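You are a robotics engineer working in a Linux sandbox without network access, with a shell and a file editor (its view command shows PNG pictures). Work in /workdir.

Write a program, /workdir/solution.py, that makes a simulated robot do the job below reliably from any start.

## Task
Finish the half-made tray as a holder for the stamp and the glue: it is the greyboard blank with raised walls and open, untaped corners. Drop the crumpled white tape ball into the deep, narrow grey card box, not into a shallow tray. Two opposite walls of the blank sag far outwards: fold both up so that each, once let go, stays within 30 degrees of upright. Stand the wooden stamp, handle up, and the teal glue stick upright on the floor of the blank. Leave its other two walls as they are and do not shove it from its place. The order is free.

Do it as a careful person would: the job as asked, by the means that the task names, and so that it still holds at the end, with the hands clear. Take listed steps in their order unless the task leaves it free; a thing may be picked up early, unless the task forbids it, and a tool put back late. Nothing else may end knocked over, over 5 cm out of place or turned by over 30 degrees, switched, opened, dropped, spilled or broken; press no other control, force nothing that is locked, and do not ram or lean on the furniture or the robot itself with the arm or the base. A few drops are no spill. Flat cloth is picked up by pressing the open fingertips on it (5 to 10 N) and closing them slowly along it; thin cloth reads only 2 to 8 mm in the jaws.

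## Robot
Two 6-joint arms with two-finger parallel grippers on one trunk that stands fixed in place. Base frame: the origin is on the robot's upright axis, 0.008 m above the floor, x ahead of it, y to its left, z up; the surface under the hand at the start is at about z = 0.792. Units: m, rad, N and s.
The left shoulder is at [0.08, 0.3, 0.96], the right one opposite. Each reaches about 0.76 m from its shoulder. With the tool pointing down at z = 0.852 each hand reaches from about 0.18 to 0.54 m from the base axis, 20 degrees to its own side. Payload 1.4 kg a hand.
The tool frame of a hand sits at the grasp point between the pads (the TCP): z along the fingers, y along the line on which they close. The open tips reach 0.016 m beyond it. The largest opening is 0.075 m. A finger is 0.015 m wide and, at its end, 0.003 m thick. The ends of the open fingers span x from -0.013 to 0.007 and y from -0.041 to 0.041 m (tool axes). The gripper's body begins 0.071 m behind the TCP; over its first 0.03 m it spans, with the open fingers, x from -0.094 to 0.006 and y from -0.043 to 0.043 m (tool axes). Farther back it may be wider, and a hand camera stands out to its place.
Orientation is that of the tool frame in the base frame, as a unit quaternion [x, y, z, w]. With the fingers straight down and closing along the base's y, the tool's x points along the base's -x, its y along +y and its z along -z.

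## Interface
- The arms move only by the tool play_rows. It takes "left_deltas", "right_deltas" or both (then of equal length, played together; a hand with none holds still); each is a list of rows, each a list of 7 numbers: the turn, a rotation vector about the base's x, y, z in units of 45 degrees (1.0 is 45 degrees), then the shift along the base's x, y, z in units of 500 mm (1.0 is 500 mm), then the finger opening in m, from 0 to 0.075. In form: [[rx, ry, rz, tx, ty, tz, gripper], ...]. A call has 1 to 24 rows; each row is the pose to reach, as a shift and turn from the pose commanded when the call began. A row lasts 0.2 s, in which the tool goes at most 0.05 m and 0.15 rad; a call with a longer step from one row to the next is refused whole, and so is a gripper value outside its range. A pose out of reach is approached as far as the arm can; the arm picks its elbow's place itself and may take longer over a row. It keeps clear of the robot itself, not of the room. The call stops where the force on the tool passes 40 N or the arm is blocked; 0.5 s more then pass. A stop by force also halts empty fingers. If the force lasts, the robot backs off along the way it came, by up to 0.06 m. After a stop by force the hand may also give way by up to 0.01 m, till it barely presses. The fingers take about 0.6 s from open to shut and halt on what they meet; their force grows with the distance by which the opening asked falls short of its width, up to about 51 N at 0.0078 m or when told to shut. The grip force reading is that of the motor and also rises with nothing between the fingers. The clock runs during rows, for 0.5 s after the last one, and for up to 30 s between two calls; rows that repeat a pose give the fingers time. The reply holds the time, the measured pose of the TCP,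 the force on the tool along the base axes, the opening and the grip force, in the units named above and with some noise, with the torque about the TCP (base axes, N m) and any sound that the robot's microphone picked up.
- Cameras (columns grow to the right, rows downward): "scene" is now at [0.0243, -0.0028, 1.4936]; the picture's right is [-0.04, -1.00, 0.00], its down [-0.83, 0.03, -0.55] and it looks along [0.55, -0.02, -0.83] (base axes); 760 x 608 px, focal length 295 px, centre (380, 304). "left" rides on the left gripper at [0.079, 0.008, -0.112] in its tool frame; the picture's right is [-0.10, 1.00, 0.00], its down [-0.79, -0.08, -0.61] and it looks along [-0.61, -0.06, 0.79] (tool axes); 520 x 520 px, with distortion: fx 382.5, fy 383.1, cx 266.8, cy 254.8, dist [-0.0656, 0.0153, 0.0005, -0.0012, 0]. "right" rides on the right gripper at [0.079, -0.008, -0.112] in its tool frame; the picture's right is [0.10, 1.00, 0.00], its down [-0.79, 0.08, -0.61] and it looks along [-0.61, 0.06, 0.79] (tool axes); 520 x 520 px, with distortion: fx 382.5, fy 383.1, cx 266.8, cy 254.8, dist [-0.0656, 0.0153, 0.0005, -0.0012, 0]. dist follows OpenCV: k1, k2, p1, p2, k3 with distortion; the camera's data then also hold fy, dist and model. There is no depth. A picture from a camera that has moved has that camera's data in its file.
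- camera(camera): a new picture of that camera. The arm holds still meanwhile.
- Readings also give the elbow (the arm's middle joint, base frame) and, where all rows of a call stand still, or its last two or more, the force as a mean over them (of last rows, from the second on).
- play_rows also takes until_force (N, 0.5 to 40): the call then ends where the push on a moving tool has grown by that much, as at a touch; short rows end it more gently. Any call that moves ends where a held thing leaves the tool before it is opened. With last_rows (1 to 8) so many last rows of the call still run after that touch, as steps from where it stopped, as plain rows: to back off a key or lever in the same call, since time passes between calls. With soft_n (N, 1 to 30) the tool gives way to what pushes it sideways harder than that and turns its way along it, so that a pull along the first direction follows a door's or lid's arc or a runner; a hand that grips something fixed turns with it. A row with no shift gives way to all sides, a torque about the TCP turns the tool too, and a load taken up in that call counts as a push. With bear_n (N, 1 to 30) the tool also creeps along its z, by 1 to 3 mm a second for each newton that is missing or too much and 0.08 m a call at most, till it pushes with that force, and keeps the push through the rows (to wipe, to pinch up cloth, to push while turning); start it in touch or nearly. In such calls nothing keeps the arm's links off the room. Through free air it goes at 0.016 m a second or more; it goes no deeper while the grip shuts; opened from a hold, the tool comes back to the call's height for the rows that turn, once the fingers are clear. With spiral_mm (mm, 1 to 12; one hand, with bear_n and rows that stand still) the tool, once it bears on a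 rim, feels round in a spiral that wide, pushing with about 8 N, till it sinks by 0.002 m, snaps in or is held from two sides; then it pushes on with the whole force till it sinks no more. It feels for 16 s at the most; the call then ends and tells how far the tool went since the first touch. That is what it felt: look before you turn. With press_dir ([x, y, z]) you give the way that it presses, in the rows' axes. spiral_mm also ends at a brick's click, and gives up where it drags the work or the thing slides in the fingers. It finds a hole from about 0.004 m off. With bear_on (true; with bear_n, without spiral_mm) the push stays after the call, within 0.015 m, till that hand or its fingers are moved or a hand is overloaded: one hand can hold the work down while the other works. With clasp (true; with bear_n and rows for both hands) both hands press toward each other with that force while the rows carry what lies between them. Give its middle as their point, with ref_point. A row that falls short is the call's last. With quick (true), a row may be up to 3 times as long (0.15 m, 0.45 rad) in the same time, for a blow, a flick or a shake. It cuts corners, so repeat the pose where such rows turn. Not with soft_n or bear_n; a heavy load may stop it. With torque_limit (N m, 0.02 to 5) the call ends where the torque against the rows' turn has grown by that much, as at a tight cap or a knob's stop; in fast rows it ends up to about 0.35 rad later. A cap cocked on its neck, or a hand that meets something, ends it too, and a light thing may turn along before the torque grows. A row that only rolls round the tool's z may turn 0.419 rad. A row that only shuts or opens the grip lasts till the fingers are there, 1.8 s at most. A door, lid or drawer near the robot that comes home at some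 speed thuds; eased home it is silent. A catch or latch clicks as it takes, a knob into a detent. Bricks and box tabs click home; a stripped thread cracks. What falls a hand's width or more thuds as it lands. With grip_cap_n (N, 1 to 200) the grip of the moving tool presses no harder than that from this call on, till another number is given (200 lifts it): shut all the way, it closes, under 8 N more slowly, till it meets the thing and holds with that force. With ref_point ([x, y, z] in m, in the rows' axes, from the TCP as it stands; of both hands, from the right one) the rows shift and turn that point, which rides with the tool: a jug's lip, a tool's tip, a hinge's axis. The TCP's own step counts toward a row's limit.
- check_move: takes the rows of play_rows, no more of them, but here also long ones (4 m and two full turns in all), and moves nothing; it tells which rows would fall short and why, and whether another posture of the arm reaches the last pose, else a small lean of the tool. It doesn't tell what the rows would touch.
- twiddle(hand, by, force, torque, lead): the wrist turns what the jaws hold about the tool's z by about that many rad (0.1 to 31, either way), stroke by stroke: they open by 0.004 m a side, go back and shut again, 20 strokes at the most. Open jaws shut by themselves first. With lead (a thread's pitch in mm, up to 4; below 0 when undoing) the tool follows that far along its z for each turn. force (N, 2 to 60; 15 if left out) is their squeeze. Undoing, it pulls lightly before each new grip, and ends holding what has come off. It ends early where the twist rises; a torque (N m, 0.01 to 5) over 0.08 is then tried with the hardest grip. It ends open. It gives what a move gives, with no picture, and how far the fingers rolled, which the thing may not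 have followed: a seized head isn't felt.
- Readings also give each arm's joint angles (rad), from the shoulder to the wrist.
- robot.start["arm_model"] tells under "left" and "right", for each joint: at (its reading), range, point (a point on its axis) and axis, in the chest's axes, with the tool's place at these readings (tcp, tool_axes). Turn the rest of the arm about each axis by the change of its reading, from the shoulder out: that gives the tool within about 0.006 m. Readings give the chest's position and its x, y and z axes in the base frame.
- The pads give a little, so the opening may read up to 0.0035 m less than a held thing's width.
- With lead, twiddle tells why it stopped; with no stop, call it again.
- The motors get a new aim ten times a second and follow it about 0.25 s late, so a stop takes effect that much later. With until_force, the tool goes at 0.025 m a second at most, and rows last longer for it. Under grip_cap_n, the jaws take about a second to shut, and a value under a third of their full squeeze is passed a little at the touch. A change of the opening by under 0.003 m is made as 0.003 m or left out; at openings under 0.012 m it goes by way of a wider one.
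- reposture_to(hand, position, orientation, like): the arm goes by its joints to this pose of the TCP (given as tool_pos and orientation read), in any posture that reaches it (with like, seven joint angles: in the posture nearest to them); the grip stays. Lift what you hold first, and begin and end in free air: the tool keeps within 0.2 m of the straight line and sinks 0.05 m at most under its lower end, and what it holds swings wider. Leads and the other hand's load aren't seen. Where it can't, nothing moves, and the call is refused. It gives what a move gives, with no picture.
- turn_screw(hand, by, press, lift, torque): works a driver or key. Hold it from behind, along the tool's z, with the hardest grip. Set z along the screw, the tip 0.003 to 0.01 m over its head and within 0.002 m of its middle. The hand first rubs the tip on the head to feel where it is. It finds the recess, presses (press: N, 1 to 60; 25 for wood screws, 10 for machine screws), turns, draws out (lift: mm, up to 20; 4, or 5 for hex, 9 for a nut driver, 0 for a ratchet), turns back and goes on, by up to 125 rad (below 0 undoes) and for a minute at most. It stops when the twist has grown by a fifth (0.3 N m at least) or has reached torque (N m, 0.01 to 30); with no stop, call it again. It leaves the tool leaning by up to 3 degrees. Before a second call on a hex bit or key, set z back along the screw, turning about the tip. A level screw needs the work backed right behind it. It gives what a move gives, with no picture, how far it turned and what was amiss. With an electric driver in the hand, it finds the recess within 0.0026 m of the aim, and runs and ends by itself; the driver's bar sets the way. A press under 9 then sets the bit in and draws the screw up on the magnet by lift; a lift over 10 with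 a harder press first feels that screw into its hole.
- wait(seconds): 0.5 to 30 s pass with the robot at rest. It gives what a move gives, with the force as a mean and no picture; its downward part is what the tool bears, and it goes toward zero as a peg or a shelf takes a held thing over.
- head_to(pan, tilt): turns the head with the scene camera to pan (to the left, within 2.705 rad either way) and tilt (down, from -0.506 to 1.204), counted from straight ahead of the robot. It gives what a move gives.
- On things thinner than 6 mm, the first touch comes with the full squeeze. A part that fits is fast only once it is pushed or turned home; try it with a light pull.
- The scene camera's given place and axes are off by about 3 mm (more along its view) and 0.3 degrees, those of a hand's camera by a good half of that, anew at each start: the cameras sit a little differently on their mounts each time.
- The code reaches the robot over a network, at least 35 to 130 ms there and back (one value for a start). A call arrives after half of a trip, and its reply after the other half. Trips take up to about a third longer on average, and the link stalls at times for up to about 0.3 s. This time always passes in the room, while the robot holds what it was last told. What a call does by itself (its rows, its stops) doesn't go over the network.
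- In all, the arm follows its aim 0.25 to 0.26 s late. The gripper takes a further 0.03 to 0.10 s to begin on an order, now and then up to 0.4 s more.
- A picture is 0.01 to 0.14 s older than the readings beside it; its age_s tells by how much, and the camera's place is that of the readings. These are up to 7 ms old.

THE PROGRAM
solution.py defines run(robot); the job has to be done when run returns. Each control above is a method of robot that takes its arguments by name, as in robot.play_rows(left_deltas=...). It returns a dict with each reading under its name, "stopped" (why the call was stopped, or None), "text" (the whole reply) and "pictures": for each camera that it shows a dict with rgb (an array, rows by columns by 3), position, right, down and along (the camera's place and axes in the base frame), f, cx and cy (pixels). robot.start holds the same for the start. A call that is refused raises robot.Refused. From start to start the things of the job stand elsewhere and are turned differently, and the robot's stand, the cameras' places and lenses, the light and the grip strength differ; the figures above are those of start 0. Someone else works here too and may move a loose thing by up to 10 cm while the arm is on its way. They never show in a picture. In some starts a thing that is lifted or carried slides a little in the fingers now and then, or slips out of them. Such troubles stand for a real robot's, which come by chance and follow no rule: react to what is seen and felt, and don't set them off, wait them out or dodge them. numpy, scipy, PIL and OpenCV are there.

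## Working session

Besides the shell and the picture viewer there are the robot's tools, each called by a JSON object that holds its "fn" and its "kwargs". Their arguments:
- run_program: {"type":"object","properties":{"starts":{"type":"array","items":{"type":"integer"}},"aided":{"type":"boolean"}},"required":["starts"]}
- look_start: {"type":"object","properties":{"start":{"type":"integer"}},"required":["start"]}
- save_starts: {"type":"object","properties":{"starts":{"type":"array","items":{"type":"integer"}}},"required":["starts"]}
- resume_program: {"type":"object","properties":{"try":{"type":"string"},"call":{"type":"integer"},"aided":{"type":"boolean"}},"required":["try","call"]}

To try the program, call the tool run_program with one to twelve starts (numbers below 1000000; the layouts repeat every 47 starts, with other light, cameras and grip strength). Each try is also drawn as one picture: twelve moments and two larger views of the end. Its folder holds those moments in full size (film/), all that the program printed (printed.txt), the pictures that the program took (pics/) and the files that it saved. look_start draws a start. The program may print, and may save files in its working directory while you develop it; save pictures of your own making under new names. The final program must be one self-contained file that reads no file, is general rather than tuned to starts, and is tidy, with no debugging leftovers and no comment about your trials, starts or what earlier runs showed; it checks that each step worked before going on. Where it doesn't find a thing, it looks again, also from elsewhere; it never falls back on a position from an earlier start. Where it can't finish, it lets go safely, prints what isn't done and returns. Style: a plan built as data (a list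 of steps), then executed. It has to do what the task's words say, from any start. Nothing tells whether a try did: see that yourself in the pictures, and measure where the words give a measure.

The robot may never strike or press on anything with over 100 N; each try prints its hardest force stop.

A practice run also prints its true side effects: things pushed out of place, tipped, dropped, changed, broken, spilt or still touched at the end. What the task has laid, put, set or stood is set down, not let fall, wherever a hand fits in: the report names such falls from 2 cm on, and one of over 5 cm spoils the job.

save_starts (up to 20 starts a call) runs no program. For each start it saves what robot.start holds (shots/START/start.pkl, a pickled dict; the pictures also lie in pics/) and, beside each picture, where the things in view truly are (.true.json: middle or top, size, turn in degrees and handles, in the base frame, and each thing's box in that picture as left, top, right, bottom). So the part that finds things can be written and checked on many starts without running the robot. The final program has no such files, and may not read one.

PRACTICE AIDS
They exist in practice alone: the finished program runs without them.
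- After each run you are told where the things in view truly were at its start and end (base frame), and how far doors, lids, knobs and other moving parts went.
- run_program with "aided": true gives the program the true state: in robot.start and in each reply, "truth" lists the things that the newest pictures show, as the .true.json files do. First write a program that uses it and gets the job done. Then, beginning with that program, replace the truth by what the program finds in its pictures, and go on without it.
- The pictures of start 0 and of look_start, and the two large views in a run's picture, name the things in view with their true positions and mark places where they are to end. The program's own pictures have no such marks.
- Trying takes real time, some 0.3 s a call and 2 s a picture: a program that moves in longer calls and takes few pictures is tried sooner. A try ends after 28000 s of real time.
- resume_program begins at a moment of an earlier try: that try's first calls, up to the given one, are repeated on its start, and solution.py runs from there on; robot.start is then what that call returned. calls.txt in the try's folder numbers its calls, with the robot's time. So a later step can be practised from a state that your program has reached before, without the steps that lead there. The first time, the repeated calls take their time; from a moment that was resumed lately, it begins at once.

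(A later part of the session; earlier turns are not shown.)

```bash
cd /workdir && ls && cat mk.sh sm.sh && wc -l vision.py motion.py plan.py eyes.py task.py dbg.py solution.py
```

```text
__pycache__
a.txt
an1.py
b.txt
bak1
base.py
col.py
data.py
dbg.py
drop.py
ed.py
ev.sh
exp1.py
exp2.py
exp3.py
exp4.py
exp5.py
eyes.py
fd.sh
fl.sh
gm.py
kin.py
lg.sh
m1.txt
m2.txt
mk.sh
mock.py
mont.py
motion.py
ortho.py
ov.py
ov2.py
pics
plan.py
runs
sheet.py
shots
show.py
sm.sh
solution.py
start0
sv.txt
t_am.py
t_b1.py
t_b2.py
t_b3.py
t_ball.py
t_c2.py
t_c3.py
t_ch.py
t_col.py
t_dim.py
t_dr.py
t_fp.py
t_g.py
t_hand.py
t_kin.py
t_lay.py
t_lie.py
t_lie2.py
t_lk.py
t_md.py
t_md2.py
t_meas.py
t_meas2.py
t_ms.py
t_ms2.py
t_mw.py
t_off.py
t_off2.py
t_off3.py
t_pl.py
t_plan.py
t_scene.py
t_st.py
t_sv.py
t_tp.py
t_wh.py
t_wk.py
t_x.py
t_zoom.py
tab.py
task.py
tp1.pkl
tp2.pkl
vision.py
#!/bin/bash
# usage: mk.sh files...
cd /workdir
for f in "$@"; do sed '/^if __name__/,$d' $f | grep -v -E '^from (base|kin|vis|vision|motion|plan|eyes|task) import' ; done > solution.py
python3 -m py_compile solution.py && wc -l solution.py
#!/bin/bash
# summary of runs: sm.sh 014
for d in /workdir/runs/$1_start*; do echo "== $(basename $d) $(grep -c . $d/calls.txt) calls; $(grep -h 'cpu' $d/out.txt | cut -c1-16)"; grep -h -E "MOVED|TROUBLE|Error" $d/out.txt | grep -v -E "ball .*-[345].\.\]" | cut -c1-150; grep -h 'NOT' $d/printed.txt; done
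   587 vision.py
   228 motion.py
   218 plan.py
   143 eyes.py
   286 task.py
    67 dbg.py
  1525 solution.py
  3054 total
```

```bash
cd /workdir && cat task.py
```

```text
from eyes import *


# ------------------------------------------------------------------ working

FOLD_SQUEEZE = 14       # too light to flick the blank away
UPRIGHT = 64 * DEG      # a wall at this angle is safely within 30 degrees of upright


class NoWay(Trouble):
    """Neither hand can do this as the things now stand."""


@contextlib.contextmanager
def reported():
    try:
        yield
    except Trouble as trouble:
        print(f"Trouble: {trouble}.")


class Worker:
    """The skills that the plan's steps call on, and the checks that tell whether a step is done."""

    def __init__(self, robot):
        self.robot, self.bench = robot, Bench()
        self.arms = [Arm(robot, "left"), Arm(robot, "right")]
        self.eyes = Eyes(robot, self.bench, self.arms)
        self.busy = None

    def begin(self):
        for arm in self.arms:
            with reported():
                arm.follow([arm.joints + [0, -0.2, 0, 0, 0, 0]], STEADY)
                self.park(arm)
        self.eyes.survey()

    def park(self, arm):
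        """Swing the arm to its own side, out of the head camera's way."""
        yaw = bearing(self.eyes.work - arm.linkage.origin) + np.sign(arm.linkage.origin[1]) * 85 * DEG
        arm.follow(self.bench.route(arm, [yaw, -0.25, 1.75, 1.25, 0, 0]), FAST)

    def take_turn(self, arm):
        """Let only this arm, or none, be over the work."""
        if self.busy and self.busy is not arm:
            self.park(self.busy)
        self.busy = arm

    def travel(self, arm, goal, opening=None):
        self.take_turn(arm)
        openings = opening and [min(arm.jaws, opening), opening, opening]
        arm.follow(self.bench.route(arm, arm.reach(goal)), STEADY if arm.held else FAST, openings)

    def inspect(self, arm, thing, like=None):
        """Bring the hand to where it sees the thing well, and look; follow the thing if it has been moved."""
        if self.bench.blank.seen and not (arm.measured or arm.held):
            self.travel(arm, self.bench.viewpoint(arm, self.bench.blank), WIDE)
            self.eyes.measure(arm)
        for _ in range(2):
            expected = thing.p
            self.travel(arm, self.bench.viewpoint(arm, thing, like), None if arm.held else WIDE)
            self.eyes.look(arm, thing)
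            if norm(thing.p - expected) < 0.025:
                break

    def nearest(self, thing):
        return min(self.arms, key=lambda arm: norm(thing.p - arm.linkage.origin))

    def require(self, *things):
        """Search with a hand's camera, spot by spot, for each thing that the head camera did not see."""
        for thing in things:
            last = thing.p
            for way in [(0, 0), (0, 0.16), (0, -0.16), (0.15, 0), (0.15, 0.16), (0.15, -0.16), (0, 0.32)]:
                if not thing.seen:
                    thing.p = np.r_[(self.eyes.work if last is None else last)[:2] + way, self.bench.table]
                    with contextlib.suppress(Trouble):
                        self.inspect(self.nearest(thing), thing)
            if not thing.seen:
                thing.p = last
                raise Trouble(f"the {thing.name} is nowhere to be seen")

    def choose(self, arms, way, what):
        """The arm with the cheapest way, and that way."""
        ways = [way(arm) for arm in arms]
        best = np.argmin([found[0] for found in ways])
        if ways[best][1] is None:
            raise NoWay(f"there is no way to {what}")
        return arms[best], *ways[best][1:]

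    def pick(self, thing, targets):
        """Lift the thing with the hand and the grasp that can best bring it to one of the targets."""
        def way(arm):
            return self.bench.way_to_move(arm, thing, *targets(thing))

        try:
            arm, grasp, _ = self.choose(self.arms, way, f"move the {thing.name}")
        except NoWay:
            self.inspect(self.nearest(thing), thing)
            arm, grasp, _ = self.choose(self.arms, way, f"move the {thing.name}")
        self.inspect(arm, thing, thing.pose @ grasp)
        _, grasp, _ = self.choose([arm], way, f"move the {thing.name}")
        self.travel(arm, thing.pose @ grasp @ BACK, thing.gape)
        self.eyes.look(arm, thing, close=True)
        arm.move(thing.pose @ grasp, exact=True)
        arm.take(thing)
        arm.move(pose(Z * LIFT) @ arm.pose)
        return arm

    def target_for(self, arm, targets):
        def way(arm):
            return self.bench.way_to_put(arm, arm.held, arm.grasp[None], np.zeros(1), *targets)

        return self.choose([arm], way, f"put the {arm.held.name} down")[2]

    def set_down(self, arm, target, holder=None):
        """Bring the held thing to the target, which follows its holder, if it has one, and let go."""
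        thing, holders = arm.held, [holder] if holder else []
        within = holder and inv(holder.pose) @ target

        def over(height):
            return pose(Z * height) @ (holder.pose @ within if holder else target)

        self.travel(arm, over(LIFT) @ arm.grasp)
        self.eyes.look(arm, *holders, close=True)
        for _ in range(3):
            arm.move(over(26 * MM) @ arm.grasp)
            self.eyes.look(arm, *holders, close=True)
            arm.move(over(18 * MM) @ arm.grasp)
            arm.move(over(-2 * MM) @ arm.grasp, SLOW)
            self.eyes.look(arm)
            aloft = thing.p[2] - place(target)[2]
            if aloft < 4 * MM and thing.R[:, 2] @ target[:3, 2] > np.cos(6 * DEG):
                break
        if holder and aloft > 11 * MM:
            raise Trouble(f"the {thing.name} does not go down")
        arm.let_go()
        thing.pose = over(0)
        if thing is self.bench.ball:
            thing.pose = pose(np.r_[thing.middle[:2], self.bench.table])
        arm.withdraw()

    def clear(self, arm):
        """Put what the hand still holds back, or on a bare spot, and take the hand away from the things."""
        if arm.held:
            spots, costs = self.bench.targets_aside(arm.held, self.eyes.head.bare)
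            targets = np.vstack([[arm.held.came_from], spots]), np.r_[0, costs + 30], lambda _: 0
            self.set_down(arm, self.target_for(arm, targets))
        elif place(arm.pose)[2] < self.bench.table + 0.1:
            arm.grip(max(arm.opening, FOLD_GAPE))
            arm.withdraw()
        self.take_turn(None)

    def let_down(self, arm):
        """Lower what the hand still holds until it touches, let it go, and draw back."""
        if arm.held:
            arm.lower(min(hull[:, 2].min() for hull in arm.held.hulls()) - self.bench.table)
            arm.let_go()
            arm.withdraw()

    def attempt(self, skill, subject):
        """Try the skill; then, however it went, free the hand, clear it away and see what has come of it."""
        with reported():
            skill(self, subject)
        for retreat in (self.clear, self.clear, self.let_down, self.clear):
            if self.busy:
                with reported():
                    retreat(self.busy)
        if self.busy:
            raise Trouble(f"the {self.busy.side} hand cannot get clear")
        self.eyes.survey()

    def make_way(self, way, subject):
        """Set the subject of a step, or a thing that is in its way, on a bare spot such that there is a way."""
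        def cost_with(thing, elsewhere):
            with thing.imagined(elsewhere):
                return min(way(arm)[0] for arm in self.arms)

        bench = self.bench
        for thing in sorted(bench.known(bench.blank, bench.box), key=lambda thing: norm(thing.p - subject.p)):
            if thing is subject or cost_with(thing, pose(-Z) @ thing.pose) < BLOCKED:
                onward = remembered(lambda target: 1.2 * max(cost_with(thing, target) - 15, 0),
                                    slice(0 if thing.symmetry else 2, 4))
                targets = *bench.targets_aside(thing, self.eyes.head.bare), onward
                with contextlib.suppress(NoWay):
                    arm = self.pick(thing, lambda _: targets)
                    break
        else:
            raise Trouble(f"nothing can be moved to make way at the {subject.name}")
        self.set_down(arm, self.target_for(arm, targets))

    def carry(self, thing, holder, targets):
        """Move the thing into the holder and look at it there; if there is no way, make one instead."""
        try:
            arm = self.pick(thing, targets)
        except NoWay:
            self.make_way(lambda arm: self.bench.way_to_move(arm, thing, *targets(thing)), thing)
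            return
        self.inspect(arm, holder, self.target_for(arm, targets(thing)) @ arm.grasp)
        self.set_down(arm, self.target_for(arm, targets(thing)), holder)
        self.travel(arm, self.bench.viewpoint(arm, holder, arm.pose), WIDE)
        self.eyes.look(arm, holder, *[thing] * thing.crisp)

    def bin_ball(self, name):
        ball, box = getattr(self.bench, name), self.bench.box
        self.require(self.bench.blank, box, ball)
        if not self.binned(name):
            self.carry(ball, box, self.bench.targets_in_box)

    def binned(self, name):
        ball, box = getattr(self.bench, name), self.bench.box
        return ball.seen and box.seen and norm(ball.p - box.p) < 0.04

    def stand(self, name):
        thing, blank = getattr(self.bench, name), self.bench.blank
        self.require(blank, thing)
        if not self.standing(name):
            self.carry(thing, blank, self.bench.targets_in_blank)

    def standing(self, name):
        thing, blank = getattr(self.bench, name), self.bench.blank
        return (thing.seen and blank.seen and thing.lean < 10 * DEG
                and np.abs(blank.own(thing.p)).max() < blank.half - 8 * MM)

    def fold(self, k):
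        """Take the wall between the fingers: as they shut, it rises and lifts the hand a little."""
        bench, blank, out = self.bench, self.bench.blank, circle(k * np.pi / 2)

        def way(arm):
            return bench.way_to_fold(arm, k)

        def at(hand, outwards, upwards):
            return blank.pose @ pose((out * outwards + Z * upwards) * MM) @ hand

        self.require(blank)
        strayed = blank.p - self.eyes.first_seen.get(blank, blank).p
        self.inspect(min(self.arms, key=lambda arm: way(arm)[0] + norm(blank.p - arm.linkage.origin)),
                     blank, blank.pose @ slants([0], [30 * DEG])[0])
        if self.folded(k):
            return
        try:
            arm, pinch, banked = self.choose([self.busy], way, "fold the wall")
        except NoWay:
            if min(way(arm)[0] for arm in self.arms) >= BLOCKED:
                self.make_way(way, blank)
            return
        self.travel(arm, at(banked, 8, 48), FOLD_GAPE)
        self.eyes.look(arm, blank, close=True)
        arm.move(at(banked, 16, 24))
        arm.move(at(banked, 16, 0), SLOW, exact=True)
        arm.grip(0.026)
        arm.move(at(pinch, 8, 0), SLOW, exact=True)
        arm.grip(0, FOLD_SQUEEZE)
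        if arm.opening > 4 * MM:
            arm.move(at(pinch, 6, 10), CREEP)
        arm.grip(0, FULL_GRIP)
        back_home = place(at(pinch, -1, 0)) - place(arm.pose) - strayed * (norm(strayed) < 0.04)
        arm.move(pose(back_home * [1, 1, 0]) @ arm.pose, SLOW, exact=True)
        arm.grip(0.024)
        arm.move(pose(Z * 38 * MM) @ arm.pose)
        self.inspect(arm, blank, arm.pose)

    def folded(self, k):
        return self.bench.blank.seen and self.bench.blank.walls[k] > UPRIGHT


# Each step: what is to be so, the check for it, the skill that makes it so, and what both are about.
PLAN = [
    ("the tape ball is in the deep box", Worker.binned, Worker.bin_ball, "ball"),
    ("the blank's right wall stays up", Worker.folded, Worker.fold, 3),
    ("the blank's left wall stays up", Worker.folded, Worker.fold, 1),
    ("the stamp stands in the blank", Worker.standing, Worker.stand, "stamp"),
    ("the glue stick stands in the blank", Worker.standing, Worker.stand, "glue"),
]
ROUNDS, ATTEMPTS = 2, 4     # a second round mends what a later step has undone


def run(robot):
    worker = Worker(robot)
    with reported():
        worker.begin()
        for _, done, skill, subject in PLAN * ROUNDS:
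            for _ in range(ATTEMPTS):
                if not done(worker, subject):
                    worker.attempt(skill, subject)
    for aim, done, _, subject in PLAN:
        print("Done:" if done(worker, subject) else "NOT done:", aim)
```

```bash
cd /workdir && cat motion.py dbg.py drop.py
```

```text
from vision import *


# ------------------------------------------------------------------ the arms

FAST, STEADY, SLOW, CREEP = 0.04, 0.02, 0.008, 0.003    # metres a row
LAG = np.array([4, 12, 10, 7, 6, 6]) * 0.001            # by which friction holds each joint back, in rad
WIDE = 0.075
FULL_GRIP = 200
BACK = pose(-Z * 60 * MM)                               # from where the hand comes to a thing

# Cross-sections of the hand in mm, in the tool's axes: x from and to, y from and to, z.
FINGER = [(-6, 2, 0, 3, 16), (-17, 6, 0, 6, -6), (-76, 6, 0, 28, -62)]
PLATE = [(-94, 7, -45, 45, -62), (-94, 7, -45, 45, -101)]
MOTOR = [(-74, -14, -30, 30, -101), (-74, -14, -30, 30, -200)]
STALK = [(-14, 76, -10, 10, -112), (-14, 76, -10, 10, -128)]
CAMERA = [(76, 96, -18, 18, -110), (76, 96, -18, 18, -132)]


class Trouble(Exception):
    """Something is not as it should be, so the step is begun anew."""


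def skin(sections):
    """Points all over each of the solids between these cross-sections."""
    grid = np.array(list(itertools.product(np.linspace(0, 1, 5), repeat=3)))
    u, v, w = grid[(grid % 1 == 0).any(1)].T
    solids = []
    for first, second in zip(sections, sections[1:]):
        x0, x1, y0, y1, z = np.outer(first, 1 - w) + np.outer(second, w)
        solids.append(np.c_[x0 + u * (x1 - x0), y0 + v * (y1 - y0), z] * MM)
    return np.array(solids)


FINGER_SKIN = skin(FINGER)
BODY_SKIN = np.hstack([skin(PLATE), skin(MOTOR), skin(STALK), skin(CAMERA)])[0]


def fingers(opening):
    finger = FINGER_SKIN + Y * opening / 2
    return np.vstack([finger, finger * [1, -1, 1]])


def between(rows, at):
    """The rows interpolated at fractional row numbers."""
    return np.column_stack([np.interp(at, np.arange(len(rows)), column) for column in np.transpose(rows)])


class Linkage:
    """One arm's joints: yaw, shoulder, elbow (0 when straight), wrist pitch, wrist yaw and roll."""

    def __init__(self, model, chest):
        foot, shoulder, _, elbow, wrist, knuckle, flange = np.array(model["point"]) + chest
        tool = np.array(model["tool_axes"])
        knuckle = flange + tool[2] * ((knuckle - flange) @ tool[2])
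        self.origin = np.r_[foot[:2], shoulder[2]]
        links = np.diff([self.origin, shoulder, elbow, wrist, knuckle], axis=0)
        self.lengths = norm(links)
        self.tcp = tool @ (model["tcp"] + chest - knuckle)
        straight = model["at"][3] - np.arccos(unit(links[1]) @ unit(links[2]))
        limits = np.delete(model["range"], 2, 0)
        self.low, self.high = limits.T - [0, 0, straight, -straight, limits[4].mean(), 0]
        self.low[2] = 0.22

    def chain(self, joints):
        """The poses of the links' ends, from the arm's root to the tool."""
        links = [X * self.lengths[0], *np.outer(self.lengths[1:], Z), np.zeros(3), self.tcp]
        ends = [pose(self.origin)]
        for axis, angle, link in zip((Z, Y, Y, Y, X, Z), np.moveaxis(joints, -1, 0), links):
            ends.append(ends[-1] @ about(axis, angle) @ pose(link))
        return ends

    def forward(self, joints):
        return self.chain(joints)[-1]

    @staticmethod
    def attitude(tool, yaw):
        """The hand's pitch, yaw and roll, with the arm at that yaw."""
        axes = about(Z, -yaw) @ tool
        return np.array([np.arctan2(axes[..., 0, 2], axes[..., 2, 2]) % (2 * np.pi),
                         -np.arcsin(np.clip(axes[..., 1, 2], -1, 1)),
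                         np.arctan2(axes[..., 1, 0], axes[..., 1, 1])])

    def inverse(self, tool):
        out, upper, fore, last = self.lengths
        x, y, z = np.moveaxis(place(tool) - tool[..., :3, :3] @ self.tcp - self.origin, -1, 0)
        yaw = np.arctan2(y, x)
        pitch, *wrist = self.attitude(tool, yaw)
        ahead, up = np.hypot(x, y) - out - last * np.sin(pitch), z - last * np.cos(pitch)
        elbow = np.arccos(np.clip((ahead ** 2 + up ** 2 - upper ** 2 - fore ** 2) / (2 * upper * fore), -1, 1))
        shoulder = np.arctan2(ahead, up) - np.arctan2(fore * np.sin(elbow), upper + fore * np.cos(elbow))
        return np.stack([yaw, shoulder, elbow, pitch - shoulder - elbow, *wrist], -1)

    def within(self, joints, margin=0.015):
        return ((joints > self.low + margin) & (joints < self.high - margin)).all(-1)


class Arm:
    """Moves one hand. Poses are true ones: the readings, corrected by what its camera has shown."""

    def __init__(self, robot, side):
        self.robot, self.side = robot, side
        self.linkage = Linkage(robot.start["arm_model"][side], np.array(robot.start["chest position"]))
        self.offset, self.bend = np.zeros(3), np.zeros(6)       # of the hand's place and the wrist's joints
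        self.measured = False
        self.held = self.grasp = None                           # grasp: the hand's pose in the held thing's axes
        self.read(robot.start)
        self.aim, self.jaws = self.joints, WIDE                 # as last commanded

    def read(self, reply):
        axes = Rotation.from_quat(reply[self.side + "_orientation"]).as_matrix()
        self.reading = pose(reply[self.side + "_tool_pos"], axes)
        self.joints = self.linkage.inverse(self.reading)
        self.opening = reply[self.side + "_opening"]
        self.carry_along()

    def carry_along(self):
        if self.held:
            self.held.pose = self.pose @ inv(self.grasp)

    @property
    def pose(self):
        return self.pose_at(self.joints)

    def correct(self, true_pose):
        true, read = (self.linkage.attitude(tool, self.joints[0]) for tool in (true_pose, self.reading))
        self.bend = np.r_[0, 0, 0, true - read]
        self.offset = self.offset + place(true_pose) - place(self.pose)
        self.carry_along()

    def skin(self, opening=None):
        """Points all over the hand and what it holds, in the tool's axes."""
        held = [carried(inv(self.grasp), self.held.skin())] if self.held else []
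        return np.vstack([*fingers(opening or self.opening), BODY_SKIN, *held])

    def pose_at(self, joints):
        return pose(self.offset) @ self.linkage.forward(joints + self.bend)

    def joints_for(self, poses):
        return self.linkage.inverse(pose(-self.offset) @ poses) - self.bend

    def strain(self, poses):
        """How awkward each pose is for the arm; infinite if it is out of easy reach."""
        joints = self.joints_for(poses)
        cost = (4 * np.maximum(0.9 - joints[..., 2], 0) ** 2 + 4 * np.maximum(joints[..., 3] - 1.5, 0) ** 2
                + 0.6 * joints[..., 4] ** 2 + 0.3 * joints[..., 5] ** 2 + 2 * (1 + poses[..., 2, 2]))
        reserve = np.array([0.1, 0.1, 0.22, 0.08, 0.3, 0.1]) * (0.5 if self.held else 1)
        return np.where(self.linkage.within(joints, reserve), cost, np.inf)

    def play(self, aims, **options):
        """Play rows of joint angles and an opening; gives why the arm stopped short, if it did."""
        for first in range(0, len(aims), 24):
            part = aims[first:first + 24]
            start, poses = self.linkage.forward(self.aim), self.linkage.forward(part[:, :6])
            rows = np.c_[turn_vector((poses @ inv(start))[:, :3, :3]) / (45 * DEG),
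                         (place(poses) - place(start)) / 0.5, np.clip(part[:, 6], 0, WIDE)]
            try:
                reply = self.robot.play_rows(**{self.side + "_deltas": rows.tolist()}, **options)
            except self.robot.Refused as refusal:
                return str(refusal)
            self.read(reply)
            self.aim, self.jaws = part[-1, :6], part[-1, 6]
            if reply["stopped"] or "out of reach" in reply["text"]:
                self.aim = self.joints
                return reply["stopped"] or "out of reach"
        return None

    def follow(self, postures, pace, openings=None):
        """Go through these postures, each joint's aim leading it by as much as it lags."""
        keys = np.vstack([np.r_[self.joints, self.jaws],
                          np.c_[postures, np.broadcast_to(self.jaws if openings is None else openings,
                                                          len(postures))]])
        lead = np.r_[LAG, 0] * np.clip(np.diff(keys, axis=0) / 0.002, -1, 1)
        keys = np.vstack([np.r_[self.aim, self.jaws], *np.stack([keys[:-1] + lead, keys[1:] + lead], 1)])
        fine = np.linspace(0, len(keys) - 1, 16 * len(keys) - 15)
        poses = self.linkage.forward(between(keys, fine)[:, :6])
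        shift, angle = apart(poses[1:], poses[:-1])
        time = np.r_[0, np.cumsum(np.maximum(shift, angle / 3.2) / pace + 1e-6)]
        rows = np.linspace(0, time[-1], int(time[-1]) + 2)[1:]
        stopped = self.play(between(keys, np.interp(rows, time, fine)))
        if stopped and self.held:
            self.grip(0)
        self.check_hold()
        if stopped:
            raise Trouble(f"the {self.side} arm stopped: {stopped}")

    def reach(self, poses):
        joints = self.joints_for(poses)
        if not self.linkage.within(joints).all():
            raise Trouble(f"a pose is out of the {self.side} arm's reach")
        return joints

    def move(self, goal, pace=STEADY, exact=False):
        """Go there in a straight line; if exact, make up for what the readings show to be missing."""
        self.follow(self.reach(line(self.pose, goal)[1:]), pace)
        for _ in range(2 if exact else 0):
            if apart(self.pose, goal)[0] > 1.6 * MM:
                self.follow([self.reach(goal)], STEADY)

    def withdraw(self):
        """Draw back along the fingers, as nearly as the joints allow."""
        postures = self.joints_for(line(self.pose, self.pose @ BACK)[1:])
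        self.follow(np.clip(postures, self.linkage.low + 0.03, self.linkage.high - 0.03), STEADY)

    def lower(self, way):
        """Go down by that much, or until something is touched."""
        postures = self.joints_for(line(self.pose, pose(-Z * way) @ self.pose, SLOW))
        self.play(np.c_[postures, np.full(len(postures), self.jaws)], until_force=15)

    def grip(self, opening, force=None):
        options = {"grip_cap_n": force} if force else {}
        self.play(np.array([np.r_[self.aim, opening]] * 2), **options)

    def check_hold(self):
        if self.held and self.opening < 7 * MM:
            thing, self.held = self.held, None
            thing.pose, thing.seen = pose(np.r_[thing.middle[:2], place(thing.came_from)[2]]), False
            raise Trouble(f"the {thing.name} is not in the fingers")

    def take(self, thing):
        self.grip(0, thing.squeeze)
        thing.came_from, grasp = thing.pose, inv(thing.pose) @ self.pose
        self.held, self.grasp = thing, grasp @ pose(Y * carried(inv(grasp), Z * thing.hold)[0])
        self.check_hold()

    def let_go(self):
        thing, self.held = self.held, None
        self.grip(thing.release)
import pickle, time, functools, traceback
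np.set_printoptions(precision=1, suppress=True, linewidth=220)
_NAMES = {'blank': 'greyboard blank', 'box': 'deep card box', 'stamp': 'lot stamp', 'glue': 'glue stick', 'ball': 'crumpled tape ball'}
_S = {'n': 0, 'truth': {}, 'walls': [], 'finds': [], 'pic': None}
def say(*a): print(f"[{_S['n']}]", *a, file=open('out.txt', 'a'))
def _tr(name):
    t = _S['truth'].get(_NAMES[name])
    return t and f"true {np.array(t['centre'])/MM} y{t['yaw']:.0f} t{t['tilt']}"
class _Robot:
    def __init__(s, r): s.r = r; s.start = r.start; s.Refused = r.Refused; s.note(r.start)
    def note(s, rep):
        if 'truth' in rep:
            for t in rep['truth']:
                o = _S['truth'].get(t['name'])
                if t['name'] in _NAMES.values() and o and t['name'] != _NAMES.get(_S.get('holding')) and norm(np.array(o['centre']) - t['centre']) > 0.006:
                    say('MOVED', t['name'], (np.array(t['centre']) - o['centre']) / MM, 'yaw', t['yaw'] - o['yaw'], 'tilt', t['tilt'])
                _S['truth'][t['name']] = t
            _S['walls'] = [t['now'] for t in rep['truth'] if t['name'] == 'blank wall']
    def __getattr__(s, k):
        def f(**kw):
            rep = getattr(s.r, k)(**kw); _S['n'] += 1; s.note(rep)
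            if k == 'camera': _S['k'] = _S.get('k', -1) + 1; _S['pic'] = (_S['k'], _S['n'], kw['camera'])
            if k == 'play_rows':
                sd = 'left' if 'left_deltas' in kw else 'right'
                say('    rows', sd, len(kw[sd + '_deltas']), 't', rep['t'], np.array(rep[sd + '_tool_pos']) / MM, 'open', rep[sd + '_opening'], rep[sd + '_finger_force'], 'F', rep[sd + '_ft_force'], rep['stopped'] or '', [rep[q] for q in rep if 'sound' in q or 'hear' in q] or '', _tr(_S.get('watch', 'blank')) or '', _S['walls'] if _S.get('watch') == 'blank' else '')
            return rep
        return f
_find = View.find
def _dfind(self, guesses, reach, doubt, tries=1, pivot=np.zeros(3)):
    t0 = time.process_time(); r = _find(self, guesses, reach, doubt, tries, pivot); th = r[1]
    t = _S['truth'].get(_NAMES.get(th.name)); g = guesses[0]
    say(f'  find {th.name} x{len(guesses)} {r[0]:.2f} at', th.middle / MM, 'moved', (th.middle - g.middle) / MM, f'lean {th.lean/DEG:.0f}', th.walls / DEG if len(th.walls) else '',
        f"err {((th.p if th.name == 'blank' else th.middle) - t['centre']) / MM} tilt {t['tilt']}" if t else '', f'{time.process_time()-t0:.1f}s')
    px = r[2].trace(th)[1]
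    _S['finds'].append((_S['pic'], th.name, r[0], px, r[2].pick(r[2].free, px)))
    return r
View.find = _dfind
def _wrap(cls, name, watch=None):
    f = getattr(cls, name)
    def g(self, *a, **k):
        say(name, *[getattr(x, 'side', getattr(x, 'name', x if isinstance(x, (int, str)) else '')) for x in a])
        if watch: _S['watch'] = watch(a)
        if cls is Eyes: _S.setdefault('states', []).append(dict(call=_S['n'] + 1, pic=_S.get('k', -1) + 1, what=name, kw=k, table=self.bench.table, head_error=self.head_error, things={t.name: (t.p, t.R, t.walls) for t in self.bench.things},
            targets=[t.name for t in a[1:]], arm=a and dict(side=a[0].side, offset=a[0].offset, bend=a[0].bend, joints=a[0].joints, tool=a[0].pose, reading=a[0].reading, opening=a[0].opening, grasp=a[0].grasp, held=a[0].held and a[0].held.name), truth={n: _S['truth'].get(m) for n, m in _NAMES.items()}))
        try: r = f(self, *a, **k)
        except Trouble as e:
            if not hasattr(e, 'told'): e.told = 1; say('TROUBLE', e)
            raise
        if cls is Eyes and a and isinstance(a[0], Arm): say('  arm', a[0].offset / MM, a[0].bend[3:] / DEG, f'table {self.bench.table/MM:.1f}')
        if name == 'choose': say('  chose', r[0].side, *([place(r[1]) / MM, 'tilt', round(np.arccos(-r[1][2, 2]) / DEG), 'bank', round(apart(r[1], r[2])[1] / DEG)] if 'fold' in a[2] else []))
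        return r
    setattr(cls, name, g)
for _n in ('survey', 'measure', 'look'): _wrap(Eyes, _n)
for _n in ('make_way', 'choose', 'clear', 'set_down'): _wrap(Worker, _n)
_carry = Arm.play
def _dplay(self, *a, **k):
    _S['holding'] = self.held and self.held.name; return _carry(self, *a, **k)
Arm.play = _dplay
_wrap(Worker, 'pick', lambda a: a[0].name); _wrap(Worker, 'fold', lambda a: 'blank')
PLAN = [(a, b, getattr(Worker, c.__name__), d) for a, b, c, d in PLAN]
_run = run
def run(robot):
    t0 = time.process_time()
    try: _run(_Robot(robot))
    except BaseException: say(traceback.format_exc()); raise
    finally:
        say('cpu', time.process_time() - t0); pickle.dump(_S['finds'], open('finds.pkl', 'wb')); pickle.dump(_S.get('states'), open('states.pkl', 'wb'))
_pick = Worker.pick; _dropped = set()
def _dpick(self, thing, targets):
    arm = _pick(self, thing, targets)
    if thing.name not in _dropped:
        _dropped.add(thing.name); b = self.bench; rng = np.random.default_rng(int(b.blank.p[0] * 1e6) + len(_dropped))
        if thing is b.ball:
            spots = [s for s in b.blank.base(np.array([(x, y, 0) for x in (-.04, 0, .03) for y in (-.13, -.18, .13, .18)])) if all(norm(o.p - s) > o.radius + .02 for o in b.known(thing))]
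            s = spots[rng.integers(len(spots))]; goal = pose(np.r_[s[:2] - thing.p[:2], 0.0]) @ arm.pose
            if arm.strain(goal) < 99: self.travel(arm, goal)
        else:
            for _ in range(20):
                goal = pose(place(arm.pose) - Z * .02, turn(circle(np.array(rng.uniform(0, 7))) * (.5 if thing is b.glue else .9)) @ arm.pose[:3, :3])
                if arm.strain(line(arm.pose, goal)).max() < 99 and b.crowding(line(arm.pose, goal), .05, thing) < 30: arm.move(goal); break
        say('DROP', thing.name); arm.grip(.07); arm.move(pose(Z * .05) @ arm.pose); arm.grip(0); arm.check_hold()
    return arm
Worker.pick = _dpick
```

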